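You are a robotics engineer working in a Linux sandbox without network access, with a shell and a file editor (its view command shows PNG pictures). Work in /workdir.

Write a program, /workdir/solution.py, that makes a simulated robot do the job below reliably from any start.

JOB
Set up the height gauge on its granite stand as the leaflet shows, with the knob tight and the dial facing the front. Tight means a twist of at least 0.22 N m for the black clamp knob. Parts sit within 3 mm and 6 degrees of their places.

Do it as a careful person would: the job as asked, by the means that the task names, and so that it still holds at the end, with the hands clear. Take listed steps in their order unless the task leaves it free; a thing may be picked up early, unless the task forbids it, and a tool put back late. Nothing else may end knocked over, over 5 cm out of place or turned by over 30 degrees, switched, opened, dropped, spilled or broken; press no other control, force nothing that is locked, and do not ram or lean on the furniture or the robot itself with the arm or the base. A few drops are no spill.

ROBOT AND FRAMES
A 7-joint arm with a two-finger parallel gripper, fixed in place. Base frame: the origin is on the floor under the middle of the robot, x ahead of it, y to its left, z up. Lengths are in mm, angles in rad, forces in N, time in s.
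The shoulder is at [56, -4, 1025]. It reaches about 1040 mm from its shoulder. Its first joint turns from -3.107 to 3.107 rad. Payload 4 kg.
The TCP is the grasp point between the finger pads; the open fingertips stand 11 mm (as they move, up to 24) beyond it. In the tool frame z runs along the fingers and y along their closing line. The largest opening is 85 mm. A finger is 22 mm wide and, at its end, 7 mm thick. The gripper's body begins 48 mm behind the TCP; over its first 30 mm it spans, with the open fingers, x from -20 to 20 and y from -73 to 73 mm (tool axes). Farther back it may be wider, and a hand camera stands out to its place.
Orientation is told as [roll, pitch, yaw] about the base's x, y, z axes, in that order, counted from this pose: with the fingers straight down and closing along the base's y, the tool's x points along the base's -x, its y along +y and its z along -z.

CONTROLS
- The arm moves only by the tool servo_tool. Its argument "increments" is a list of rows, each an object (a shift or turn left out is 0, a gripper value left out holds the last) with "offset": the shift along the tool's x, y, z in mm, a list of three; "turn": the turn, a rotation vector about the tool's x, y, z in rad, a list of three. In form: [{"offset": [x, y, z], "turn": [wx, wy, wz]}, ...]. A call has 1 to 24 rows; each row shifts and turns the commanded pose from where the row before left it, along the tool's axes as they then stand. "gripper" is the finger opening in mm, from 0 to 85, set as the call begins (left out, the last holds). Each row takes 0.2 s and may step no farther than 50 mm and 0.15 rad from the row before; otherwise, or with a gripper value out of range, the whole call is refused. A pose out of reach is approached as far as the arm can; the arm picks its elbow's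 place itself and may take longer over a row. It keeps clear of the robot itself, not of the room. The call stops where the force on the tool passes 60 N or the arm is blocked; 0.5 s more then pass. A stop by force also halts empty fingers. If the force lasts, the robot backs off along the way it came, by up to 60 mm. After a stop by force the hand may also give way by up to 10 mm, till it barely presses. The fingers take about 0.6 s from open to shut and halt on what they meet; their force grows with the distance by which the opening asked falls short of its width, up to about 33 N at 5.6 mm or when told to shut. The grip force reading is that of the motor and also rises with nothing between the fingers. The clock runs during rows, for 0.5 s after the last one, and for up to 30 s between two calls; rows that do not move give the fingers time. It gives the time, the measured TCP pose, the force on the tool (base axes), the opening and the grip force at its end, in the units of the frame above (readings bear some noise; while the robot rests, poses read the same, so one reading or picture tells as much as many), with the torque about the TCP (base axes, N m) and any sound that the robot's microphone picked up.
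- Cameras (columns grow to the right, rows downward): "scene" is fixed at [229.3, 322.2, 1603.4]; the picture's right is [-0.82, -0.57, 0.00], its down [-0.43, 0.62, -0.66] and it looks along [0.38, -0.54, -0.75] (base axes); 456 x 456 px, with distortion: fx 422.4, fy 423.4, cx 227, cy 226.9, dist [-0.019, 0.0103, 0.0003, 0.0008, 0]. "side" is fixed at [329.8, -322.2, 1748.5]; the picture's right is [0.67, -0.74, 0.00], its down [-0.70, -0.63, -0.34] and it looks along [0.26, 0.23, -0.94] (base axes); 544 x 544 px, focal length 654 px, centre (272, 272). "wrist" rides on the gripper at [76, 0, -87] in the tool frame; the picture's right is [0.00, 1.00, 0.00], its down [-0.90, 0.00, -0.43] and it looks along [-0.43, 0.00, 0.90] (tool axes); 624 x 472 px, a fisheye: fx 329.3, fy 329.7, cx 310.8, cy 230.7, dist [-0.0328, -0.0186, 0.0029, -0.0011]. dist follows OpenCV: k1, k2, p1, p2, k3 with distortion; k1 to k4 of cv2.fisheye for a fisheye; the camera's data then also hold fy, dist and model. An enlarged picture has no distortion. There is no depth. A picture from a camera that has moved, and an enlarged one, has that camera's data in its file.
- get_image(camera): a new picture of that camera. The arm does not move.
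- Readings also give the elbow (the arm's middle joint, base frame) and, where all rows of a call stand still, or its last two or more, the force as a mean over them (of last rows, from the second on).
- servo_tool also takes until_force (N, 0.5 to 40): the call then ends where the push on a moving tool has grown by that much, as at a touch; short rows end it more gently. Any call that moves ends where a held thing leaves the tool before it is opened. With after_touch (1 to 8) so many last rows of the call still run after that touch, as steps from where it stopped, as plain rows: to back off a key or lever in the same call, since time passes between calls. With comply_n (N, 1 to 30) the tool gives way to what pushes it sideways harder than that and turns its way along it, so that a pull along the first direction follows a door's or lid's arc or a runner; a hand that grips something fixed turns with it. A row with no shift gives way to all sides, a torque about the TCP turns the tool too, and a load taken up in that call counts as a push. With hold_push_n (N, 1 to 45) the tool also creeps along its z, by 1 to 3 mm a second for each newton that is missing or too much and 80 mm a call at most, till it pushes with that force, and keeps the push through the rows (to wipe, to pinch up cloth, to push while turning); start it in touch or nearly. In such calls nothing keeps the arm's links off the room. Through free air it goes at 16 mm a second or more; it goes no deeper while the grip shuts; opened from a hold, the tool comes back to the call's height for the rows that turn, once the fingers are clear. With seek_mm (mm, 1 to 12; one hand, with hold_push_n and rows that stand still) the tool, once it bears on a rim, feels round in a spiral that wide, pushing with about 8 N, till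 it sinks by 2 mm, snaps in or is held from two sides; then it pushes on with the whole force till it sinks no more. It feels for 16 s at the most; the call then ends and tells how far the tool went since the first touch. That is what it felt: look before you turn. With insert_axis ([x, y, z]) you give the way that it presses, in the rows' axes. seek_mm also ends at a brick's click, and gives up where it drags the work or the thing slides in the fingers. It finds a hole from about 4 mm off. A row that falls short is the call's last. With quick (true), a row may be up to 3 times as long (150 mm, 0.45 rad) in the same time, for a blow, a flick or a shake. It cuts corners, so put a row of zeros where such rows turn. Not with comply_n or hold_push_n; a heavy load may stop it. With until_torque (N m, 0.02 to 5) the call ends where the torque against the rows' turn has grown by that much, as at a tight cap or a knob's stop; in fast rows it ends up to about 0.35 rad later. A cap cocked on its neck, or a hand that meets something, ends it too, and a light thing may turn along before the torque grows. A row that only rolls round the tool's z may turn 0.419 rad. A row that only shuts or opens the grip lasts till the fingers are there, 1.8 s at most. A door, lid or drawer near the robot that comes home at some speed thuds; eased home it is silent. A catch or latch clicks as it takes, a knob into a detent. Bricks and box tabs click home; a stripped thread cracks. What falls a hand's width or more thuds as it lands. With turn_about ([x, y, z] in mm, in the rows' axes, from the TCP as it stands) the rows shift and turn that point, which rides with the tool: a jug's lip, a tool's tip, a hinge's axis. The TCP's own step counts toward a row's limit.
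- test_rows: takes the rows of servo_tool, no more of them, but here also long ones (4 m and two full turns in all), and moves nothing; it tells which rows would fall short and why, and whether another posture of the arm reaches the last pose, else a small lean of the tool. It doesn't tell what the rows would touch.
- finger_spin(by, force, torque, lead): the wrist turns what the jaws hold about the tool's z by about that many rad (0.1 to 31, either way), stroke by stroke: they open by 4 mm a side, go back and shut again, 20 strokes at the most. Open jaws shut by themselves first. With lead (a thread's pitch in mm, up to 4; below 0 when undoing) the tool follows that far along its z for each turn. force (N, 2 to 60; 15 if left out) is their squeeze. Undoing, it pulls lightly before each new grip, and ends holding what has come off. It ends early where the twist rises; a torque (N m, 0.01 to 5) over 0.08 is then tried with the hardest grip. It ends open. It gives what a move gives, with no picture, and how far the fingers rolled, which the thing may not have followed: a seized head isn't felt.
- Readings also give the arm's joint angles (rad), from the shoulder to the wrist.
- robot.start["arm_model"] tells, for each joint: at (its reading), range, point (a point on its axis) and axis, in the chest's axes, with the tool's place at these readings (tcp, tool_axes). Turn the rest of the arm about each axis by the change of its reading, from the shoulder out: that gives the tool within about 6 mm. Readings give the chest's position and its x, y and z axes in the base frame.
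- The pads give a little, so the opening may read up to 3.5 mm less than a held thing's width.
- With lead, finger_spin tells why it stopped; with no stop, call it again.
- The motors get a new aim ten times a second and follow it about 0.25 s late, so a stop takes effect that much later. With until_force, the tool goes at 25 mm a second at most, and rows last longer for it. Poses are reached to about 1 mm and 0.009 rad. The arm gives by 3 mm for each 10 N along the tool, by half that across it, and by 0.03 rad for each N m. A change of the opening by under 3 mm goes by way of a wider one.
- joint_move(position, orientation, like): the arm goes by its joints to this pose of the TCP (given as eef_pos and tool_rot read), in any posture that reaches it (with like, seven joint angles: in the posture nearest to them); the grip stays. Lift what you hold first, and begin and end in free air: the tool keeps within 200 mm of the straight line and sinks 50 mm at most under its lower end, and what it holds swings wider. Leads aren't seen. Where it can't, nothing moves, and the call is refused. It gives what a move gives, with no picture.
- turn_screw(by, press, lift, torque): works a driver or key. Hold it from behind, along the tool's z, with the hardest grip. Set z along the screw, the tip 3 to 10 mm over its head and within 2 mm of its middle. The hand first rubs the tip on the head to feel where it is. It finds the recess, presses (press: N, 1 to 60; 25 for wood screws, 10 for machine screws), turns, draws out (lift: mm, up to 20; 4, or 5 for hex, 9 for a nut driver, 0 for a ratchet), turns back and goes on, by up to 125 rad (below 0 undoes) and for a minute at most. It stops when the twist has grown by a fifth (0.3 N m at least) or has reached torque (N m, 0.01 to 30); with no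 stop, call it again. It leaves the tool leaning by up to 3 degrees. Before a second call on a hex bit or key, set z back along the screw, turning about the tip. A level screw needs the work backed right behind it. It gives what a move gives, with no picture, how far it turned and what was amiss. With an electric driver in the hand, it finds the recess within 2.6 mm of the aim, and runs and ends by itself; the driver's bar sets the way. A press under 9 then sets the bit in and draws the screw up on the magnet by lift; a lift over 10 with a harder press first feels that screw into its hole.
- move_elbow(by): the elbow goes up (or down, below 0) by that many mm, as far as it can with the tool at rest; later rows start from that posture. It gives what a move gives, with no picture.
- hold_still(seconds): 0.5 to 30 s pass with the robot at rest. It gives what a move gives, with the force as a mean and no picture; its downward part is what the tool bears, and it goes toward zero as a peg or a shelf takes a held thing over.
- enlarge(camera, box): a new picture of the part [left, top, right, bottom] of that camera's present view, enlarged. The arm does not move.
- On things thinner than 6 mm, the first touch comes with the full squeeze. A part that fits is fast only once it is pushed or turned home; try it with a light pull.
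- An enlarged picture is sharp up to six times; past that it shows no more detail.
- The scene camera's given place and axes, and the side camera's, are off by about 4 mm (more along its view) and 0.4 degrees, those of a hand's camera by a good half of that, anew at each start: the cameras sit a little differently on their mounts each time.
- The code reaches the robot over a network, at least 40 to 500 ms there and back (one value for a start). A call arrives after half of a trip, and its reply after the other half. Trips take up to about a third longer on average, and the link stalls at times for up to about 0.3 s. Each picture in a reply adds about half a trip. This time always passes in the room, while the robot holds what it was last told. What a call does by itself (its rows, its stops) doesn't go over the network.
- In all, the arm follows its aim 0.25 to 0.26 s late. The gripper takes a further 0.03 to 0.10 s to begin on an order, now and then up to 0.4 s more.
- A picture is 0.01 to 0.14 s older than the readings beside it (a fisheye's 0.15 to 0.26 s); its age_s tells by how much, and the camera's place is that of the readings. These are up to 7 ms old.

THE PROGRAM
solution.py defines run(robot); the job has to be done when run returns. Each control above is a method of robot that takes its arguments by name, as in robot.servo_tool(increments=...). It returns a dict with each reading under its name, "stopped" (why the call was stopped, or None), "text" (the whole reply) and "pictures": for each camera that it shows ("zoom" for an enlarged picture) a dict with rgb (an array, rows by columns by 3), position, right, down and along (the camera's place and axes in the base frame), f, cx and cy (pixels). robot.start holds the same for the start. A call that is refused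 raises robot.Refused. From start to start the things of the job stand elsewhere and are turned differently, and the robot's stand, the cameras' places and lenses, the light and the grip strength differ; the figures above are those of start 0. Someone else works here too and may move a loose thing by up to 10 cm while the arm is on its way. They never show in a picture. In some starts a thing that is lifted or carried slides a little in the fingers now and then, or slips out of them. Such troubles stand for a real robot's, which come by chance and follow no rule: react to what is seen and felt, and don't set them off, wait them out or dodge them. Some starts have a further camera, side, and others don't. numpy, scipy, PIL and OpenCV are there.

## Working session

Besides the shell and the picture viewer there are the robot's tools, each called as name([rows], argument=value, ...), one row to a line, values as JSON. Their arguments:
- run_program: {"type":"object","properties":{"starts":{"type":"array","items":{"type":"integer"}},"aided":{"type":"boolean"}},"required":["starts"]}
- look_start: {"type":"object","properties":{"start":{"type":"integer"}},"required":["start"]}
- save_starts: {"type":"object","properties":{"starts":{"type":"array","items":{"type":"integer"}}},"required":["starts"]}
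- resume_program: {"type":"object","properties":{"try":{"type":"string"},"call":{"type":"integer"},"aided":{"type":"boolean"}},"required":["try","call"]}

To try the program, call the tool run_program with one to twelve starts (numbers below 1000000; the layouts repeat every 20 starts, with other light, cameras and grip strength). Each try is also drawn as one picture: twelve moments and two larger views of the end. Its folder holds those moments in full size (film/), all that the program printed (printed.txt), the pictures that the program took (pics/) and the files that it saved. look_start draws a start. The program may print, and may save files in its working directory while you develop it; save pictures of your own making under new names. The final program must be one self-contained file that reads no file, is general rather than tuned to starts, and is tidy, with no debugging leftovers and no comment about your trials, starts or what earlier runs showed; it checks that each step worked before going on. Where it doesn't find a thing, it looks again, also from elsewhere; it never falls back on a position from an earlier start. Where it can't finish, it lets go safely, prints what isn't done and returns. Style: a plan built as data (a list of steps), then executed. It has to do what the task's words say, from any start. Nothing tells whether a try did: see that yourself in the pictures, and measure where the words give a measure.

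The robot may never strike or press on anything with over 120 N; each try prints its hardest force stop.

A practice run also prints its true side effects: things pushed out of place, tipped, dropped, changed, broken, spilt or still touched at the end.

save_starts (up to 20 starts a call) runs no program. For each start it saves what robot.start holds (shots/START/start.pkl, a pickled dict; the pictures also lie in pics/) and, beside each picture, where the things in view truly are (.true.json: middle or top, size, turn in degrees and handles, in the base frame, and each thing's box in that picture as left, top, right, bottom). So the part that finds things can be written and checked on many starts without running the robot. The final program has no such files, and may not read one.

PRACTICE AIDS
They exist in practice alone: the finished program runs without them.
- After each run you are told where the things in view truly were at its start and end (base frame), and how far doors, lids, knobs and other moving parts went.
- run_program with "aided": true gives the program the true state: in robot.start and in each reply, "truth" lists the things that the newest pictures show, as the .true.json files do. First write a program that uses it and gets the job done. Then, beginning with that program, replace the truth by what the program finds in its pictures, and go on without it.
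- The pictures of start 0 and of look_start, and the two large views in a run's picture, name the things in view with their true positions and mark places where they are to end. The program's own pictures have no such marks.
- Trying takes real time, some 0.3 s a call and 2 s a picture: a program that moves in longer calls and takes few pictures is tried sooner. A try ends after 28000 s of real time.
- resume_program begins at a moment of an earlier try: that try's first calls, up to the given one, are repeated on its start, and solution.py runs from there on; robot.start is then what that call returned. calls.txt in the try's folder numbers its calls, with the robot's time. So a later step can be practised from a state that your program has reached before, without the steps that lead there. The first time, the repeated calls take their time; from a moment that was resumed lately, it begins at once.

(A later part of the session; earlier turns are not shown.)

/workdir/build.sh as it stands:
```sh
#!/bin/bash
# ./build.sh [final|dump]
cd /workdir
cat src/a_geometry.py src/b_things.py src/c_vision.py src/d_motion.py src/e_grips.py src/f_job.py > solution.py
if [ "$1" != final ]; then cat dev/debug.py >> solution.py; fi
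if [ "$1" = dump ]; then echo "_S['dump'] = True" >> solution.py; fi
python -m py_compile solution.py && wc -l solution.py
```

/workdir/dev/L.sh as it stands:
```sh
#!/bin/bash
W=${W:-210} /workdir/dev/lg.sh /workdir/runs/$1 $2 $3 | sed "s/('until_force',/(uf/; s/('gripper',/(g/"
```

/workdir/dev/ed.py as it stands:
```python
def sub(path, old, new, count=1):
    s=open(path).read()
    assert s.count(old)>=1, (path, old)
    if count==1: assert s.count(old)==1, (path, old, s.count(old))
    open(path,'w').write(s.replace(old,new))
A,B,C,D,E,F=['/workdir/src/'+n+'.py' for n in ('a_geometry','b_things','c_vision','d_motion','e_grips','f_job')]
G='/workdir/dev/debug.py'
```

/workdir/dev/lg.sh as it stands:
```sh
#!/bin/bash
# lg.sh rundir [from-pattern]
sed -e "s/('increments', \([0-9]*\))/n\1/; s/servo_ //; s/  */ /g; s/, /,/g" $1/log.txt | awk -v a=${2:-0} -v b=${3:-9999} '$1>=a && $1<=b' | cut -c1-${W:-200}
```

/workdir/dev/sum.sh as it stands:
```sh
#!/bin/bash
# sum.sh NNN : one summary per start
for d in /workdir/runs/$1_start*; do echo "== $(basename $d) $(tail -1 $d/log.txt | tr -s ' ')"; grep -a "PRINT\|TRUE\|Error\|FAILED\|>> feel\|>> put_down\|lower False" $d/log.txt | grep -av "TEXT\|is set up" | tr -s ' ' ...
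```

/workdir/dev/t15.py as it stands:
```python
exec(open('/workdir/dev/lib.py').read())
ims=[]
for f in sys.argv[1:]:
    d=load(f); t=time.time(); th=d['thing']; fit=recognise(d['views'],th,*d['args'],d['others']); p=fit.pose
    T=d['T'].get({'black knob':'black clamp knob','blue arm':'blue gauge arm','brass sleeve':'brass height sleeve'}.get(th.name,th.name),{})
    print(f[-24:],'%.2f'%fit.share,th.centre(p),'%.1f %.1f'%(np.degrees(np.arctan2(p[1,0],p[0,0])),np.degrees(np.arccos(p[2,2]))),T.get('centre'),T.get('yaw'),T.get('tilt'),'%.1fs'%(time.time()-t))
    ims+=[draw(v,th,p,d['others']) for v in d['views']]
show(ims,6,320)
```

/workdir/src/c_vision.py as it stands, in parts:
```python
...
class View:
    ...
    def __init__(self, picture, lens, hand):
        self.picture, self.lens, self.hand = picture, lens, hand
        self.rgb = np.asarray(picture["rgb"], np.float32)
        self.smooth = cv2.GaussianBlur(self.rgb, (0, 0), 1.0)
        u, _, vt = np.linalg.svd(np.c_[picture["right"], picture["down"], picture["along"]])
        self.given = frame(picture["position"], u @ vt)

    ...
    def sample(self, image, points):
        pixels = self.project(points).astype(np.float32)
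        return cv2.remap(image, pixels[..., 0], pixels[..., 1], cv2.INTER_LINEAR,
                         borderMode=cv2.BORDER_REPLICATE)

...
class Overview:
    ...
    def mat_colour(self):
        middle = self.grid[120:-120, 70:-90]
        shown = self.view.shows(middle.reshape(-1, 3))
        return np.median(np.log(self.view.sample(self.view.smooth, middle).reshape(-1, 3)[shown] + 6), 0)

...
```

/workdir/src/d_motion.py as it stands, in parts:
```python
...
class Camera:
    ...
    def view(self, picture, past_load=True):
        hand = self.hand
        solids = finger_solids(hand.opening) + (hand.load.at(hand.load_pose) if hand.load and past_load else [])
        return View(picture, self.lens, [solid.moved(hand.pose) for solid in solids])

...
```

```bash
cd /workdir; python - <<'EOF'
exec(open('/workdir/dev/ed.py').read())
sub(C,'''        self.smooth = cv2.GaussianBlur(self.rgb, (0, 0), 1.0)
''','''        vivid = 2.5 * self.rgb - 1.5 * self.rgb.mean(2, keepdims=True)  # grey on green makes a faint edge
        self.smooth = cv2.GaussianBlur(vivid, (0, 0), 1.0)
''')
sub(C,"self.view.sample(self.view.smooth, middle)","self.view.sample(self.view.rgb, middle)")
EOF
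python dev/t15.py runs/018_start52/f{701,840,939}_gauge_exa.pkl runs/019*/*exa.pkl; ./build.sh dump
```

```text
art52/f701_gauge_exa.pkl 0.82 [ 637.4  -252.82  748.33] 173.4 90.2 [637.0, -253.0, 749.0] 174.0 90 7.2s
art52/f840_gauge_exa.pkl 0.81 [564.49 -18.62 918.9 ] 133.5 89.9 [564.0, -18.0, 919.0] 134.0 90 23.9s
art52/f939_gauge_exa.pkl 0.70 [561.03 141.15 748.39] -127.7 89.4 [560.0, 141.0, 749.0] -127.0 90 7.6s
art72/f201_gauge_exa.pkl 0.83 [ 638.58 -194.33  748.84] -173.7 89.6 [638.0, -195.0, 749.0] -174.0 90 6.1s
art74/f042_anvil_exa.pkl 0.88 [522.15   2.7  752.28] -6.6 0.1 [522.0, 2.0, 752.0] 158.0 0 2.1s
art74/f064_anvil_exa.pkl 0.02 [562.75  25.05 792.07] 178.1 92.4 [512.0, -77.0, 752.0] 159.0 0 1.6s
art74/f076_anvil_exa.pkl 0.90 [512.23 -76.53 751.97] 7.0 0.5 [512.0, -77.0, 752.0] 159.0 0 1.8s
rt74/f170_sleeve_exa.pkl 0.13 [ 792.21 -339.48  748.37] 141.0 48.6 [506.0, -67.0, 756.0] -94.0 90 2.3s
rt74/f178_sleeve_exa.pkl 0.14 [ 690.27 -340.01  755.89] 170.5 89.0 [506.0, -67.0, 756.0] -94.0 90 2.3s
rt74/f189_sleeve_exa.pkl 0.89 [505.45 -66.37 755.82] -177.4 90.0 [506.0, -67.0, 756.0] -94.0 90 0.9s
1810 solution.py
```

run_program(starts=[60,61,62,63,65,66,67,68,69,71,75,76], aided=true)

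```text
start 60: the program ran to its end; ended at 682 s after 245 calls; force stops 0; side effects: none; picture: runs/020_start60/film.png
truly, at the start (base frame, mm): granite gauge stand middle [653.0, -102.0, 831.0], turned 103.0 degrees; round anvil middle [480.0, -69.0, 752.0], turned 65.0 degrees; brass height sleeve middle [470.0, -178.0, 794.0], turned -98.0 degrees; blue gauge arm middle [601.0, -366.0, 752.0], turned -96.0 degrees; dial gauge middle [717.0, -245.0, 801.0], turned 177.0 degrees; black clamp knob middle [533.0, -234.0, 751.0], turned -99.0 degrees; anvil holder middle [520.0, 90.0, 747.0], turned -90.0 degrees; gauge holder middle [680.0, -250.0, 764.0], turned -90.0 degrees
truly, at the end (base frame, mm): granite gauge stand middle [652.0, -102.0, 831.0], turned 103.0 degrees; round anvil middle [682.0, -95.0, 780.0], turned -50.0 degrees; brass height sleeve middle [618.0, -110.0, 832.0], turned -93.0 degrees; blue gauge arm middle [648.0, -103.0, 898.0], turned 102.0 degrees; dial gauge middle [682.0, -96.0, 923.0], turned 103.0 degrees; black clamp knob middle [618.0, -110.0, 921.0], turned -117.0 degrees; anvil holder middle [520.0, 90.0, 747.0], turned -90.0 degrees
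The height gauge is set up.

start 61: the program ran to its end; ended at 663 s after 273 calls; force stops 0; side effects: none; picture: runs/020_start61/film.png
truly, at the start (base frame, mm): granite gauge stand middle [550.0, -4.0, 831.0], turned -97.0 degrees; round anvil middle [513.0, 234.0, 752.0], turned 22.0 degrees; brass height sleeve middle [617.0, 163.0, 794.0], turned -152.0 degrees; blue gauge arm middle [388.0, -7.0, 752.0], turned -107.0 degrees; dial gauge middle [582.0, -183.0, 801.0], turned -106.0 degrees; black clamp knob middle [426.0, -210.0, 751.0], turned -104.0 degrees; anvil holder middle [420.0, 190.0, 747.0], turned -90.0 degrees; red hose plug middle [475.0, 444.0, 748.0], turned -176.0 degrees; yellow hose plug middle [525.0, 444.0, 748.0], turned -176.0 degrees; green hose plug middle [425.0, 444.0, 748.0], turned -176.0 degrees; blue hose plug middle [375.0, 444.0, 748.0], turned -176.0 degrees; leaflet middle [779.0, -58.0, 873.0], turned -88.0 degrees
truly, at the end (base frame, mm): granite gauge stand middle [550.0, -4.0, 831.0], turned -97.0 degrees; round anvil middle [520.0, -1.0, 780.0], turned 29.0 degrees; brass height sleeve middle [584.0, -8.0, 832.0], turned -179.0 degrees; blue gauge arm middle [554.0, -4.0, 898.0], turned -97.0 degrees; dial gauge middle [521.0, 0.0, 923.0], turned -96.0 degrees; black clamp knob middle [585.0, -8.0, 921.0], turned -117.0 degrees; anvil holder middle [420.0, 190.0, 747.0], turned -90.0 degrees; gauge holder middle [582.0, -183.0, 764.0], turned -106.0 degrees; leaflet middle [779.0, -58.0, 873.0], turned -88.0 degrees
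put the anvil into the socket: the round anvil slipped out of the fingers
put the sleeve over the column: the brass sleeve slipped out of the fingers
The height gauge is set up.

start 62: the program ran to its end; ended at 685 s after 247 calls; force stops 0; side effects: none; picture: runs/020_start62/film.png
truly, at the start (base frame, mm): granite gauge stand middle [530.0, 30.0, 831.0], turned -90.0 degrees; round anvil middle [387.0, 28.0, 752.0], turned -117.0 degrees; brass height sleeve middle [634.0, 8.0, 794.0], turned 59.0 degrees; blue gauge arm middle [371.0, -84.0, 752.0], turned 166.0 degrees; dial gauge middle [620.0, -167.0, 801.0], turned -98.0 degrees; black clamp knob middle [500.0, -163.0, 751.0], turned -36.0 degrees; green hose plug middle [425.0, 444.0, 748.0], turned -176.0 degrees; anvil holder middle [420.0, 190.0, 747.0], turned -90.0 degrees; blue hose plug middle [375.0, 444.0, 748.0], turned -176.0 degrees; red hose plug middle [475.0, 444.0, 748.0], turned -176.0 degrees; yellow hose plug middle [525.0, 444.0, 748.0], turned -176.0 degrees
truly, at the end (base frame, mm): granite gauge stand middle [500.0, -34.0, 831.0], turned -92.0 degrees; round anvil middle [470.0, -33.0, 780.0], turned -79.0 degrees; brass height sleeve middle [535.0, -36.0, 832.0], turned 53.0 degrees; blue gauge arm middle [505.0, -34.0, 898.0], turned -93.0 degrees; dial gauge middle [470.0, -32.0, 923.0], turned -92.0 degrees; black clamp knob middle [535.0, -36.0, 921.0], turned 23.0 degrees; anvil holder middle [420.0, 190.0, 747.0], turned -90.0 degrees; gauge holder middle [620.0, -167.0, 764.0], turned -98.0 degrees
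measure the stand: the stand is not where it was
The height gauge is set up.

start 63: the program ran to its end; ended at 633 s after 267 calls; force stops 0; side effects: none; picture: runs/020_start63/film.png
truly, at the start (base frame, mm): granite gauge stand middle [609.0, -166.0, 831.0], turned -26.0 degrees; round anvil middle [591.0, 34.0, 752.0], turned 32.0 degrees; brass height sleeve middle [543.0, -303.0, 794.0], turned -26.0 degrees; blue gauge arm middle [449.0, -197.0, 752.0], turned 15.0 degrees; dial gauge middle [645.0, -386.0, 801.0], turned -77.0 degrees; black clamp knob middle [382.0, -393.0, 751.0], turned -37.0 degrees; anvil holder middle [470.0, -10.0, 747.0], turned -90.0 degrees; red hose plug middle [525.0, 245.0, 748.0], turned -176.0 degrees; green hose plug middle [475.0, 245.0, 748.0], turned -176.0 degrees; yellow hose plug middle [575.0, 245.0, 748.0], turned -176.0 degrees; blue hose plug middle [425.0, 245.0, 748.0], turned -176.0 degrees; leaflet middle [828.0, -196.0, 873.0], turned -89.0 degrees
truly, at the end (base frame, mm): granite gauge stand middle [609.0, -166.0, 831.0], turned -26.0 degrees; round anvil middle [596.0, -192.0, 780.0], turned 43.0 degrees; brass height sleeve middle [624.0, -134.0, 832.0], turned -16.0 degrees; blue gauge arm middle [611.0, -162.0, 898.0], turned -27.0 degrees; dial gauge middle [596.0, -192.0, 923.0], turned -27.0 degrees; black clamp knob middle [625.0, -134.0, 921.0], turned 44.0 degrees; anvil holder middle [470.0, -10.0, 747.0], turned -90.0 degrees; blue hose plug middle [425.0, 245.0, 748.0], turned -176.0 degrees; green hose plug middle [475.0, 245.0, 748.0], turned -176.0 degrees
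screw the knob on tight: the black knob slipped out of the fingers
The height gauge is set up.

start 65: the program ran to its end; ended at 672 s after 267 calls; force stops 0; side effects: none; picture: runs/020_start65/film.png
truly, at the start (base frame, mm): granite gauge stand middle [627.0, -95.0, 831.0], turned -97.0 degrees; round anvil middle [688.0, 69.0, 752.0], turned 28.0 degrees; brass height sleeve middle [477.0, -100.0, 794.0], turned -119.0 degrees; blue gauge arm middle [462.0, -240.0, 752.0], turned -147.0 degrees; dial gauge middle [671.0, -295.0, 801.0], turned -67.0 degrees; black clamp knob middle [583.0, -237.0, 751.0], turned 22.0 degrees; anvil holder middle [520.0, 90.0, 747.0], turned -90.0 degrees; gauge holder middle [671.0, -295.0, 764.0], turned -67.0 degrees
truly, at the end (base frame, mm): granite gauge stand middle [628.0, -95.0, 831.0], turned -97.0 degrees; round anvil middle [598.0, -91.0, 780.0], turned 60.0 degrees; brass height sleeve middle [662.0, -99.0, 832.0], turned -118.0 degrees; blue gauge arm middle [632.0, -95.0, 898.0], turned -97.0 degrees; dial gauge middle [598.0, -91.0, 923.0], turned -96.0 degrees; black clamp knob middle [662.0, -99.0, 921.0], turned 54.0 degrees; anvil holder middle [520.0, 90.0, 747.0], turned -90.0 degrees
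put the arm onto the column: the fingers met something on the way to the blue arm
The height gauge is set up.

start 66: the program ran to its end; ended at 585 s after 235 calls; force stops 0; side effects: none; picture: runs/020_start66/film.png
truly, at the start (base frame, mm): granite gauge stand middle [703.0, -44.0, 831.0], turned -112.0 degrees; round anvil middle [766.0, 99.0, 752.0], turned 178.0 degrees; brass height sleeve middle [551.0, -101.0, 794.0], turned -48.0 degrees; blue gauge arm middle [536.0, 24.0, 752.0], turned -96.0 degrees; dial gauge middle [711.0, -237.0, 801.0], turned -107.0 degrees; black clamp knob middle [609.0, -230.0, 751.0], turned 47.0 degrees; gauge holder middle [711.0, -237.0, 764.0], turned -107.0 degrees; anvil holder middle [570.0, 140.0, 747.0], turned -90.0 degrees; leaflet middle [945.0, -22.0, 873.0], turned -89.0 degrees
truly, at the end (base frame, mm): granite gauge stand middle [703.0, -44.0, 831.0], turned -112.0 degrees; round anvil middle [675.0, -33.0, 780.0], turned -170.0 degrees; brass height sleeve middle [735.0, -57.0, 832.0], turned -45.0 degrees; blue gauge arm middle [707.0, -45.0, 898.0], turned -113.0 degrees; dial gauge middle [675.0, -32.0, 923.0], turned -112.0 degrees; black clamp knob middle [735.0, -57.0, 921.0], turned 78.0 degrees; anvil holder middle [570.0, 140.0, 747.0], turned -90.0 degrees
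The height gauge is set up.

start 67: the program ran to its end; ended at 789 s after 316 calls; force stops 0; side effects: none; picture: runs/020_start67/film.png
truly, at the start (base frame, mm): granite gauge stand middle [570.0, -1.0, 831.0], turned -106.0 degrees; round anvil middle [583.0, 266.0, 752.0], turned -32.0 degrees; brass height sleeve middle [486.0, -181.0, 794.0], turned 76.0 degrees; blue gauge arm middle [396.0, 4.0, 752.0], turned 1.0 degrees; dial gauge middle [602.0, -162.0, 801.0], turned -108.0 degrees; black clamp knob middle [568.0, -271.0, 751.0], turned -132.0 degrees; anvil holder middle [470.0, 140.0, 747.0], turned -90.0 degrees; gauge holder middle [602.0, -162.0, 764.0], turned -108.0 degrees
truly, at the end (base frame, mm): granite gauge stand middle [507.0, -24.0, 831.0], turned -106.0 degrees; round anvil middle [478.0, -16.0, 780.0], turned 113.0 degrees; brass height sleeve middle [541.0, -34.0, 832.0], turned 104.0 degrees; blue gauge arm middle [511.0, -25.0, 898.0], turned -106.0 degrees; dial gauge middle [478.0, -16.0, 923.0], turned -106.0 degrees; black clamp knob middle [540.0, -34.0, 921.0], turned -93.0 degrees; anvil holder middle [470.0, 140.0, 747.0], turned -90.0 degrees; gauge holder middle [602.0, -162.0, 764.0], turned -108.0 degrees
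measure the stand: the stand is not where it was
put the anvil into the socket: the round anvil slipped out of the fingers
The height gauge is set up.

start 68: the program ran to its end; ended at 86 s after 44 calls; force stops 0; side effects: none; picture: runs/020_start68/film.png
truly, at the start (base frame, mm): granite gauge stand middle [639.0, 22.0, 831.0], turned 77.0 degrees; round anvil middle [507.0, 30.0, 752.0], turned 147.0 degrees; brass height sleeve middle [634.0, 190.0, 794.0], turned -36.0 degrees; blue gauge arm middle [488.0, -63.0, 752.0], turned -53.0 degrees; dial gauge middle [682.0, -190.0, 801.0], turned -78.0 degrees; black clamp knob middle [462.0, -205.0, 751.0], turned -84.0 degrees; gauge holder middle [682.0, -190.0, 764.0], turned -78.0 degrees
truly, at the end (base frame, mm): granite gauge stand middle [639.0, 22.0, 831.0], turned 77.0 degrees; round anvil middle [507.0, 30.0, 752.0], turned 147.0 degrees; brass height sleeve middle [634.0, 190.0, 794.0], turned -36.0 degrees; blue gauge arm middle [488.0, -63.0, 752.0], turned -53.0 degrees; dial gauge middle [682.0, -190.0, 801.0], turned -78.0 degrees; black clamp knob middle [462.0, -205.0, 751.0], turned -84.0 degrees; anvil holder middle [520.0, 190.0, 747.0], turned -90.0 degrees; gauge holder middle [682.0, -190.0, 764.0], turned -78.0 degrees; leaflet middle [883.0, 40.0, 873.0], turned -105.0 degrees; blue hose plug middle [475.0, 445.0, 748.0], turned -176.0 degrees
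e 638, in likely_poses
    ranked, kept = match_colours(thing, view, spot, floor), []
                   ~~~~~~~~~~~~~^^^^^^^^^^^^^^^^^^^^^^^^^^
  File "solution.py", line 501, in match_colours
    score = sum(weights[paint] * cv2.matchTemplate(paints[paint], np.float32(mask / mask.sum()), cv2.TM_CCORR)
            ~~~~~~~~~~~~~~~~~~~~~~~~~~~~~~~~~~~~~~~~~~~~~~~~~~~~~~~~~~~~~~~~~~~~~~~~~~~~~~~~~~~~~~~~~~~~~~~~~~
                for paint, mask in masks.items()) / sum(weights.values())
                ~~~~~~~~~~~~~~~~~~~~~~~~~~~~~~~~~~^~~~~~~~~~~~~~~~~~~~~~~
ZeroDivisionError: division by zero

start 69: the program ran to its end; ended at 720 s after 265 calls; force stops 0; side effects: none; picture: runs/020_start69/film.png
truly, at the start (base frame, mm): granite gauge stand middle [663.0, -29.0, 831.0], turned -92.0 degrees; round anvil middle [525.0, 65.0, 752.0], turned 93.0 degrees; brass height sleeve middle [695.0, 123.0, 794.0], turned -126.0 degrees; blue gauge arm middle [491.0, -217.0, 752.0], turned 45.0 degrees; dial gauge middle [704.0, -203.0, 801.0], turned -66.0 degrees; black clamp knob middle [584.0, -228.0, 751.0], turned 145.0 degrees; blue hose plug middle [475.0, 395.0, 748.0], turned -176.0 degrees; anvil holder middle [520.0, 140.0, 747.0], turned -90.0 degrees; green hose plug middle [525.0, 395.0, 748.0], turned -176.0 degrees; red hose plug middle [575.0, 395.0, 748.0], turned -176.0 degrees; yellow hose plug middle [625.0, 395.0, 748.0], turned -176.0 degrees
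truly, at the end (base frame, mm): granite gauge stand middle [663.0, -29.0, 831.0], turned -92.0 degrees; round anvil middle [633.0, -28.0, 780.0], turned 43.0 degrees; brass height sleeve middle [698.0, -30.0, 832.0], turned -137.0 degrees; blue gauge arm middle [667.0, -29.0, 898.0], turned -92.0 degrees; dial gauge middle [633.0, -28.0, 923.0], turned -92.0 degrees; black clamp knob middle [698.0, -30.0, 921.0], turned 142.0 degrees; anvil holder middle [520.0, 140.0, 747.0], turned -90.0 degrees
put the anvil into the socket: the fingers missed the round anvil
The height gauge is set up.

start 71: the program ran to its end; ended at 642 s after 276 calls; force stops 0; side effects: none; picture: runs/020_start71/film.png
truly, at the start (base frame, mm): granite gauge stand middle [671.0, -90.0, 831.0], turned 87.0 degrees; round anvil middle [541.0, -88.0, 752.0], turned 132.0 degrees; brass height sleeve middle [460.0, -159.0, 794.0], turned -151.0 degrees; blue gauge arm middle [443.0, 43.0, 752.0], turned 2.0 degrees; dial gauge middle [735.0, -222.0, 801.0], turned -92.0 degrees; black clamp knob middle [515.0, -311.0, 751.0], turned 10.0 degrees; anvil holder middle [520.0, 90.0, 747.0], turned -90.0 degrees; gauge holder middle [735.0, -222.0, 764.0], turned -92.0 degrees; leaflet middle [900.0, 0.0, 873.0], turned -85.0 degrees
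truly, at the end (base frame, mm): granite gauge stand middle [685.0, -10.0, 831.0], turned 83.0 degrees; round anvil middle [714.0, -14.0, 780.0], turned 179.0 degrees; brass height sleeve middle [650.0, -7.0, 832.0], turned -138.0 degrees; blue gauge arm middle [680.0, -12.0, 898.0], turned 79.0 degrees; dial gauge middle [714.0, -19.0, 923.0], turned 83.0 degrees; black clamp knob middle [650.0, -6.0, 921.0], turned 31.0 degrees; anvil holder middle [520.0, 90.0, 747.0], turned -90.0 degrees
measure the stand: the stand is not where it was
The height gauge is set up.

start 75: the program ran to its end; ended at 671 s after 262 calls; force stops 0; side effects: none; picture: runs/020_start75/film.png
truly, at the start (base frame, mm): granite gauge stand middle [589.0, 46.0, 831.0], turned -129.0 degrees; round anvil middle [589.0, 269.0, 752.0], turned -93.0 degrees; brass height sleeve middle [518.0, 268.0, 794.0], turned 96.0 degrees; blue gauge arm middle [398.0, 185.0, 752.0], turned 169.0 degrees; dial gauge middle [543.0, -114.0, 801.0], turned -111.0 degrees; black clamp knob middle [654.0, -221.0, 751.0], turned 96.0 degrees; blue hose plug middle [425.0, 445.0, 748.0], turned -176.0 degrees; anvil holder middle [470.0, 190.0, 747.0], turned -90.0 degrees; green hose plug middle [475.0, 445.0, 748.0], turned -176.0 degrees; red hose plug middle [525.0, 445.0, 748.0], turned -176.0 degrees
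truly, at the end (base frame, mm): granite gauge stand middle [600.0, 103.0, 831.0], turned -128.0 degrees; round anvil middle [576.0, 121.0, 780.0], turned 135.0 degrees; brass height sleeve middle [627.0, 81.0, 832.0], turned 82.0 degrees; blue gauge arm middle [603.0, 100.0, 898.0], turned -129.0 degrees; dial gauge middle [577.0, 122.0, 923.0], turned -129.0 degrees; black clamp knob middle [627.0, 81.0, 921.0], turned 86.0 degrees; gauge holder middle [544.0, -115.0, 764.0], turned -111.0 degrees; anvil holder middle [470.0, 190.0, 747.0], turned -90.0 degrees
measure the stand: the stand is not where it was
The height gauge is set up.

start 76: the program ran to its end; ended at 784 s after 328 calls; force stops 0; side effects: none; picture: runs/020_start76/film.png
truly, at the start (base frame, mm): granite gauge stand middle [625.0, 17.0, 831.0], turned -102.0 degrees; round anvil middle [421.0, 292.0, 752.0], turned 50.0 degrees; brass height sleeve middle [554.0, 329.0, 794.0], turned -138.0 degrees; blue gauge arm middle [625.0, 181.0, 752.0], turned -108.0 degrees; dial gauge middle [693.0, -167.0, 801.0], turned -126.0 degrees; black clamp knob middle [478.0, -90.0, 751.0], turned 27.0 degrees; anvil holder middle [470.0, 190.0, 747.0], turned -90.0 degrees; gauge holder middle [693.0, -167.0, 764.0], turned -126.0 degrees
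truly, at the end (base frame, mm): granite gauge stand middle [626.0, 17.0, 831.0], turned -102.0 degrees; round anvil middle [596.0, 23.0, 780.0], turned -153.0 degrees; brass height sleeve middle [660.0, 9.0, 832.0], turned -173.0 degrees; blue gauge arm middle [630.0, 16.0, 898.0], turned -102.0 degrees; dial gauge middle [596.0, 23.0, 923.0], turned -102.0 degrees; black clamp knob middle [660.0, 10.0, 921.0], turned 5.0 degrees; anvil holder middle [470.0, 190.0, 747.0], turned -90.0 degrees
put the anvil into the socket: the round anvil slipped out of the fingers
put the anvil into the socket: the round anvil slipped out of the fingers
put the sleeve over the column: the brass sleeve slipped out of the fingers
The height gauge is set up.
```

```bash
cd /workdir
W=135 dev/sum.sh 020 | grep -v "PRINT\|FAILED"; W=150 dev/L.sh 020_start68 30 45 | grep -v " \. \|settled" | head -12
```

```text
== 020_start60 245 681.4 cpu 59.977551543
245 681.4 TRUE anvil [0, -1, 0] t0 sleev [0, 0, 0] t0 arm [0, 0, 0] t0 y0 knob [0, 0, 0] t0 gauge [-1, 0, 0] t0 y0
== 020_start61 273 663.0 cpu 53.770274752
273 663.0 TRUE anvil [1, 0, 0] t0 sleev [0, -1, 0] t0 arm [0, 0, 0] t0 y0 knob [0, 0, 0] t0 gauge [0, 1, 0] t0 y0
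== 020_start62 247 685.1 cpu 46.434330691
247 685.1 TRUE anvil [0, 0, 0] t0 sleev [1, 0, 0] t0 arm [0, 1, 0] t0 y0 knob [1, 0, 0] t0 gauge [-1, 0, 0] t0 y0
== 020_start63 267 633.3 cpu 44.746583304
267 633.3 TRUE anvil [0, 1, 0] t0 sleev [-1, 0, 0] t0 arm [0, 0, 0] t0 y0 knob [0, 1, 0] t0 gauge [0, 1, 0] t0 y0
== 020_start65 267 672.1 cpu 47.382653776
267 672.1 TRUE anvil [0, 0, 0] t0 sleev [0, -1, 0] t0 arm [0, 0, 0] t0 y0 knob [0, -1, 0] t0 gauge [0, 0, 0] t0 y0
== 020_start66 235 585.4 cpu 39.370199982
235 585.4 TRUE anvil [0, 0, 0] t0 sleev [0, 0, 0] t0 arm [-1, 0, 0] t0 y0 knob [0, 0, 0] t0 gauge [-1, 0, 0] t0 y0
== 020_start67 316 788.5 cpu 51.719175053
257 629.7 >> feel 4 10
259 639.7 >> feel 4 10
261 649.2 >> feel 4 10
262 666.5 << lower False cpu 0.1
273 683.0 >> feel 4 10
275 691.9 >> feel 4 10
277 711.0 >> feel 4 10
316 788.5 TRUE anvil [0, 0, 0] t0 sleev [0, 0, 0] t0 arm [0, 0, 0] t0 y0 knob [1, -1, 0] t0 gauge [0, 0, 0] t0 y0
== 020_start68  44 86.3 cpu 17.807589475
 44 86.3 !! examine Error ^^^^^^^^^^^^^^^^^^^^^^^^^^^^^^^^^^
ZeroDivisionError: division by zero
ZeroDivisionError: division by zero
 44 86.3 TRUE anvil [-22, 160, -28] t0 sleev [163, 8, -38] t0 arm [-117, 124, -146] t0 y-130 knob [-261, 86, -170] t0 gauge [-197, -59,
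== 020_start69 265 719.5 cpu 50.376938887
265 719.5 TRUE anvil [0, 0, 0] t0 sleev [0, 0, 0] t0 arm [0, 0, 0] t0 y0 knob [0, 0, 0] t0 gauge [0, 0, 0] t0 y0
== 020_start71 276 642.0 cpu 46.884313537
276 642.0 TRUE anvil [0, 1, 0] t0 sleev [-1, 0, 0] t0 arm [-3, 1, 0] t0 y-4 knob [0, 0, 0] t0 gauge [-5, 1, 0] t0 y0
== 020_start75 262 670.5 cpu 43.704394874
 83 168.4 >> feel 4 10
262 670.5 TRUE anvil [1, 0, 0] t0 sleev [1, 0, 0] t0 arm [1, 0, 0] t0 y0 knob [1, 0, 0] t0 gauge [-1, 1, 0] t0 y0
== 020_start76 328 784.0 cpu 59.935335411
128 245.3 >> feel 4 10
328 784.0 TRUE anvil [0, -1, 0] t0 sleev [1, 0, 0] t0 arm [0, 0, 0] t0 y0 knob [0, 0, 0] t0 gauge [0, 0, 0] t0 y0
 32 60.1 fit granite stand 0.97 n 248 [639.56 20.76 832.27] yaw 77.1 tilt 0.2 | true [639.0,22.0,831.0] 77.0 0
 35 66.4 fit granite stand 0.99 n 240 [637.36 20.9 831.2 ] yaw 77.2 tilt 0.1 | true [639.0,22.0,831.0] 77.0 0
 35 66.4 << calibrate mount [-0. 1.24 0.43] [ 0.07 -0.26 0.11] bench 740.65 [638.58 21.78 831.65] yaw 76.9 tilt 0.1 | true [639.0,22.0,831.0] 77.0 0 c
 35 66.4 >> fit round anvil
 35 66.4 >> find round anvil
 35 66.4 >> examine round anvil
 44 86.3 !! examine Error ^^^^^^^^^^^^^^^^^^^^^^^^^^^^^^^^^^
 44 86.3 Traceback (most recent call last):
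 44 86.3 TRUE anvil [-22,160,-28] t0 sleev [163,8,-38] t0 arm [-117,124,-146] t0 y-130 knob [-261,86,-170] t0 gauge [-197,-59,-122] t0 y-155
 44 86.3 END brass sleeve [161.63 5.97 -41.55] [ -0.21 0.52 -69.93]
 44 86.3 END blue arm [ -95.16 72.23 -146.11] [ -0.94 0.94 -129.59]
 44 86.3 END black knob [-263.75 84.24 -169.52] [ -1.45 0.11 -76.85]
```

```bash
cd /workdir; n=$(grep -a ">> lower blue" runs/020_start71/log.txt | head -1 | awk '{print $1}'); W=150 dev/L.sh 020_start71 $((n-2)) 400 | grep -a "fit \(blue\|gran\)\|finger\|TEXT\|feel\|END" | grep -av ">> fit"; for d in runs/019_* runs/020_*; do echo -n "${d: -2}: "; grep -a "fit blue arm 0\|fit blue arm 1\|fit granite" $d/log.txt | awk '{for(i=1;i<=NF;i++) if($i=="yaw") y=$(i+1); if($4=="granite") s=y; else if (index($0,"89")&&$0~/ 89[0-9]\.[0-9 ]*\] yaw/) printf "%.1f ", y-s}'; echo; done
```

```text
135 234.7 fit granite stand 0.87 n 68 [685. -11.05 830.08] yaw 83.3 tilt 0.0 | true [685.0,-10.0,831.0] 83.0 0
143 247.5 fit granite stand 0.96 n 107 [685.14 -11.06 829.98] yaw 83.3 tilt 0.1 | true [685.0,-10.0,831.0] 83.0 0
146 253.3 fit blue arm 1.00 n 208 [681.81 -10.49 896.64] yaw 82.9 tilt 1.7 | true [681.0,-10.0,897.0] 83.0 2
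167 287.6 fit granite stand 0.96 n 109 [685.14 -11.27 829.82] yaw 83.2 tilt 0.1 | true [685.0,-10.0,831.0] 83.0 0
172 317.0 . finger ('by',6) ('force',25) ('torque',0.32) ('lead',1.25) p [650.5,-6.5,942.8] F [0.0,-0.2,-0.4] T [0.0,-0.01,0.0] w 50.5 
172 317.0 TEXT {'fingers rolled': 6.004,'strokes': 3} 
176 321.1 fit granite stand 0.88 n 77 [684.69 -10.92 830. ] yaw 83.3 tilt 0.1 | true [685.0,-10.0,831.0] 83.0 0
190 407.4 . finger ('by',31) ('force',25) ('torque',0.32) ('lead',1.25) p [650.5,-6.3,940.1] F [0.9,-0.3,0.2] T [-0.01,0.01,-0.01] w 49.8 
190 407.4 TEXT {'fingers rolled': 15.708,'strokes': 6} 
191 467.9 . finger ('by',31) ('force',25) ('torque',0.32) ('lead',1.25) p [650.6,-7.0,938.5] F [-0.6,0.7,-0.2] T [0.0,0.01,-0.02] w 49.2 
191 467.9 TEXT {'fingers rolled': 12.566,'strokes': 5} 
192 504.7 . finger ('by',31) ('force',25) ('torque',0.32) ('lead',1.25) p [650.5,-6.5,938.5] F [0.5,0.3,-0.4] T [-0.03,0.01,0.02] w 49.7 STOP
192 504.7 TEXT {'fingers rolled': 3.368,'strokes': 4} the twist at the wrist rose to the torque asked for
200 517.5 fit granite stand 0.91 n 72 [685.39 -10.46 830.08] yaw 83.3 tilt 0.1 | true [685.0,-10.0,831.0] 83.0 0
201 517.5 fit blue arm 0.98 n 134 [681.28 -10.27 897.01] yaw 82.8 tilt 0.1 | true [681.0,-10.0,898.0] 83.0 0
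224 569.1 fit granite stand 0.97 n 65 [684.28 -10.33 830.1 ] yaw 83.2 tilt 0.1 | true [685.0,-10.0,831.0] 83.0 0
225 569.1 fit blue arm 0.97 n 127 [680.12 -10.17 896.93] yaw 82.8 tilt 0.1 | true [681.0,-10.0,898.0] 83.0 0
236 584.7 fit granite stand 0.91 n 60 [684.29 -10.56 830.14] yaw 83.2 tilt 0.1 | true [685.0,-10.0,831.0] 83.0 0
258 614.3 fit granite stand 0.88 n 57 [684.08 -12.68 830.15] yaw 83.2 tilt 0.1 | true [685.0,-10.0,831.0] 83.0 0
259 614.3 fit blue arm 0.98 n 128 [679.91 -12.47 896.84] yaw 79.4 tilt 0.1 | true [680.0,-12.0,898.0] 80.0 0
270 630.0 fit granite stand 0.98 n 65 [684.17 -13.69 830.06] yaw 83.4 tilt 0.1 | true [685.0,-10.0,831.0] 83.0 0
276 642.0 END round anvil [0. 0. 0.] [0. 0. 0.]
276 642.0 END brass sleeve [0. 0. 0.] [0. 0. 0.]
276 642.0 END blue arm [ 1.7 0.08 -0.3 ] [ 0.02 0.03 -3.84]
276 642.0 END black knob [0. 0. 0.] [0. 0. 0.]
276 642.0 END dial gauge [ 0.21 -0.26 0.93] [ 0.13 -0.05 -0.64]
64: 0.1 -0.8 -0.4 
70: 0.2 -0.4 -0.6 
72: 0.3 -0.6 -0.6 
73: -0.1 -0.5 -0.5 -0.2 
74: -0.5 -0.5 -0.4 
78: -0.5 -0.4 -0.3 
60: -0.1 -0.5 -0.5 
61: -0.1 -0.5 -0.4 -0.4 
62: -0.1 -0.3 -0.4 
63: -0.6 -0.7 -0.3 -0.4 
65: -0.1 -0.3 -0.4 
66: 0.2 -0.6 -0.5 
67: 0.0 -0.4 -0.4 -0.4 -0.4 
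68: 
69: 0.2 -0.4 -0.4 
71: -0.4 -0.5 -0.4 -3.8 
75: 0.1 -0.5 -0.3 -0.4 
76: -0.2 -0.6 -0.5 
```

```bash
cd /workdir; W=150 dev/L.sh 020_start71 218 276 | grep -av ">> \(hover\|lift\|pick\|grip\|plan\|release\)" | sed 's/ T \[[^]]*\]//; s/aim off.*//'
```

```text
218 555.1 . n19 p [725.9,-167.4,971.3] F [-0.1,0.3,-0.5] w 18.7 
219 559.5 . n19 p [720.7,-115.9,990.9] F [0.7,-0.5,-0.2] w 18.7 
220 563.9 . n19 p [716.6,-65.3,1012.1] F [-0.1,0.1,-1.3] w 18.7 
221 568.0 . n18 p [714.3,-18.6,1032.3] F [0.0,0.6,-1.2] w 18.7 
223 569.1 load 0.83 n 218 change [ 0.22 -0.02 -0.3 ] [0.05 0.04 0.06] [714.24 -16.61 999.29] yaw 83.3 tilt 0.1 | true [714.0,-16.0,1000.0] 83.0 0
224 569.1 fit granite stand 0.97 n 65 [684.28 -10.33 830.1 ] yaw 83.2 tilt 0.1 | true [685.0,-10.0,831.0] 83.0 0
225 569.1 fit blue arm 0.97 n 127 [680.12 -10.17 896.93] yaw 82.8 tilt 0.1 | true [681.0,-10.0,898.0] 83.0 0
225 569.1 >> lower dial gauge 46
226 570.9 . n1 p [713.5,-16.4,1031.0] F [-0.6,0.1,-1.5] w 18.7 
226 570.9 settled in 1 from [ 0.54 -1.7 0.95] to [-0.36 0.6 -0.35] [0.1 0.07 0.17] 
227 573.3 . n9 (uf6) p [713.6,-16.3,996.5] F [-0.3,0.3,-2.0] w 18.7 
228 574.0 . n1 p [714.2,-17.7,998.1] F [-0.4,0.0,-1.3] w 18.7 
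229 574.8 . n1 p [714.1,-16.0,997.9] F [0.3,0.2,-1.5] w 18.7 
230 575.6 . n1 p [713.4,-17.0,997.2] F [-0.7,0.7,-1.0] w 18.7 
230 575.6 settled in 3 from [-0.42 0.72 -1.35] to [-0.47 -0.08 -0.65] [0.04 0.07 0.11] 
231 577.8 . n8 (uf10) p [713.3,-17.9,989.9] F [-0.7,0.0,-1.9] w 18.7 
232 580.8 . n12 (uf8) p [713.7,-18.8,956.0] F [0.7,0.3,1.0] w 18.7 STOP
232 580.8 << lower True cpu 0.0
233 582.1 . n3 (g36.7) p [713.7,-18.8,956.0] F [0.8,-0.5,0.1] w 36.9 
234 583.7 . n5 p [711.6,-32.0,1009.3] F [-0.1,-0.2,0.0] w 36.9 
236 584.7 fit granite stand 0.91 n 60 [684.29 -10.56 830.14] yaw 83.2 tilt 0.1 | true [685.0,-10.0,831.0] 83.0 0
236 584.7 >> find dial gauge
237 586.8 . n5 p [707.0,-40.9,1042.5] F [0.2,-0.3,0.5] w 36.9 
238 589.9 . n12 p [633.6,-17.8,1041.6] F [0.4,-0.3,-0.1] w 36.9 
239 591.0 . n3 p [638.7,-17.8,1034.8] F [-0.3,-0.1,-0.4] w 36.9 
241 592.1 fit dial gauge 0.90 n 236 [714.21 -17.26 923.27] yaw 83.2 tilt 0.1 | true [714.0,-16.0,923.0] 83.0 0
241 592.1 << plan_move cost 1.85 w 19 pick [713.71 -18.78 957.43 0.13 -0.01 1.45] [694.99 0.13 1.54 -1.59] to 0.0 [714.26 -14.78 922.4 ] yaw 83.2 tilt
242 593.7 . n3 (g37.0) p [638.7,-17.8,1035.0] F [-1.2,-0.9,0.2] w 36.9 
243 595.0 . n3 p [631.5,-17.2,1044.8] F [-0.5,-0.1,0.2] w 36.9 
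244 598.0 . n12 p [704.1,-29.2,1045.1] F [-0.6,-0.3,-1.2] w 36.9 
245 599.6 . n5 p [712.7,-25.7,1011.6] F [0.1,-0.2,-0.1] w 36.9 
247 600.6 fit dial gauge 0.81 n 191 [713.95 -16.9 923.17] yaw 83.2 tilt 0.1 | true [714.0,-16.0,923.0] 83.0 0
248 602.1 . n3 p [712.7,-23.2,996.7] F [0.3,0.0,0.1] w 36.9 
248 602.1 settled in 0 from [ 0.02 0.35 -0.28] to [ 0.02 0.35 -0.28] [0.06 0.17 0.15] 
249 604.6 . n10 (uf6) p [713.1,-17.4,955.6] F [0.3,0.0,0.0] w 36.9 
250 605.4 . n1 p [714.0,-18.5,956.8] F [0.7,-0.2,0.7] w 36.9 
250 605.4 settled in 1 from [-0.24 0.99 -1.72] to [ 0.66 -0.11 -0.52] [0.06 0.17 0.15] 
251 606.9 . n3 (g0.0) p [713.9,-18.5,956.6] F [0.2,0.2,0.3] w 18.2 
252 609.9 . n12 (uf15) p [713.4,-18.4,1003.7] F [-0.1,-0.9,-1.0] w 18.2 
254 611.0 load 0.83 n 192 change [-0.15 0.1 -0.45] [-0.02 0.04 -0.02] [713.5 -17.57 969.59] yaw 83.3 tilt 0.1 | true [713.0,-17.0,970.0] 83.0 0
254 611.0 >> insert dial gauge 0.0
255 613.3 . n5 p [713.9,-16.7,1031.8] F [0.0,0.1,-0.8] w 18.2 
257 614.3 load 0.78 n 182 change [ 0.06 -0.02 -0.1 ] [ 0.02 0.03 -0.01] [714.17 -16.07 998.06] yaw 82.8 tilt 0.1 | true [714.0,-15.0,998.0] 83.0 0
258 614.3 fit granite stand 0.88 n 57 [684.08 -12.68 830.15] yaw 83.2 tilt 0.1 | true [685.0,-10.0,831.0] 83.0 0
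259 614.3 fit blue arm 0.98 n 128 [679.91 -12.47 896.84] yaw 79.4 tilt 0.1 | true [680.0,-12.0,898.0] 80.0 0
259 614.3 >> lower dial gauge 46
260 616.2 . n1 p [712.9,-19.0,1032.9] F [-0.7,0.5,-1.3] w 18.2 
260 616.2 settled in 1 from [ 0.79 3.48 -0.11] to [-0.31 1.38 0.89] [ 0.01 0.01 -0.4 ] 
261 618.5 . n9 (uf6) p [713.1,-19.2,999.2] F [-0.3,1.4,-1.4] w 18.2 
262 619.3 . n1 p [713.2,-19.2,998.7] F [0.4,-1.0,-1.2] w 18.2 
263 620.0 . n1 p [713.6,-20.8,998.0] F [-0.9,-0.3,-1.3] w 18.2 
264 620.8 . n1 p [713.5,-20.6,998.2] F [-0.5,0.3,-0.9] w 18.2 
264 620.8 settled in 3 from [-0.11 1.18 0.69] to [ 0.29 -0.22 -0.31] [ 0.01 0.01 -0.4 ] 
265 623.0 . n8 (uf10) p [713.0,-21.2,990.4] F [0.0,1.0,-1.6] w 18.2 
266 626.0 . n12 (uf8) p [713.3,-20.5,956.7] F [-0.3,-0.7,0.2] w 18.2 STOP
266 626.0 << lower True cpu 0.0
267 627.4 . n3 (g36.2) p [713.3,-20.5,956.8] F [-0.7,-0.4,-0.7] w 36.2 
268 628.9 . n5 p [712.2,-28.4,1011.8] F [0.8,0.2,0.0] w 36.2 
270 630.0 fit granite stand 0.98 n 65 [684.17 -13.69 830.06] yaw 83.4 tilt 0.1 | true [685.0,-10.0,831.0] 83.0 0
270 630.0 >> find dial gauge
271 632.1 . n5 p [704.7,-31.7,1046.1] F [0.7,0.0,0.4] w 36.2 
272 635.1 . n12 p [630.7,-21.0,1043.8] F [0.4,-0.1,0.1] w 36.2 
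273 636.2 . n3 p [637.4,-21.1,1033.6] F [0.2,0.6,-0.3] w 36.2 
275 637.3 fit dial gauge 0.89 n 233 [714.07 -19.57 923.25] yaw 82.7 tilt 0.1 | true [714.0,-19.0,923.0] 83.0 0
275 637.3 >> withdraw
276 642.0 . n19 p [440.5,-0.9,1119.3] F [-0.2,-0.4,0.3] w 36.2 
276 642.0 PRINT The height gauge is set up.
276 642.0 TRUE anvil [0,1,0] t0 sleev [-1,0,0] t0 arm [-3,1,0] t0 y-4 knob [0,0,0] t0 gauge [-5,1,0] t0 y0
276 642.0 END round anvil [0. 0. 0.] [0. 0. 0.]
276 642.0 END brass sleeve [0. 0. 0.] [0. 0. 0.]
276 642.0 END blue arm [ 1.7 0.08 -0.3 ] [ 0.02 0.03 -3.84]
276 642.0 END black knob [0. 0. 0.] [0. 0. 0.]
276 642.0 END dial gauge [ 0.21 -0.26 0.93] [ 0.13 -0.05 -0.64]
276 642.0 cpu 46.884313537
```

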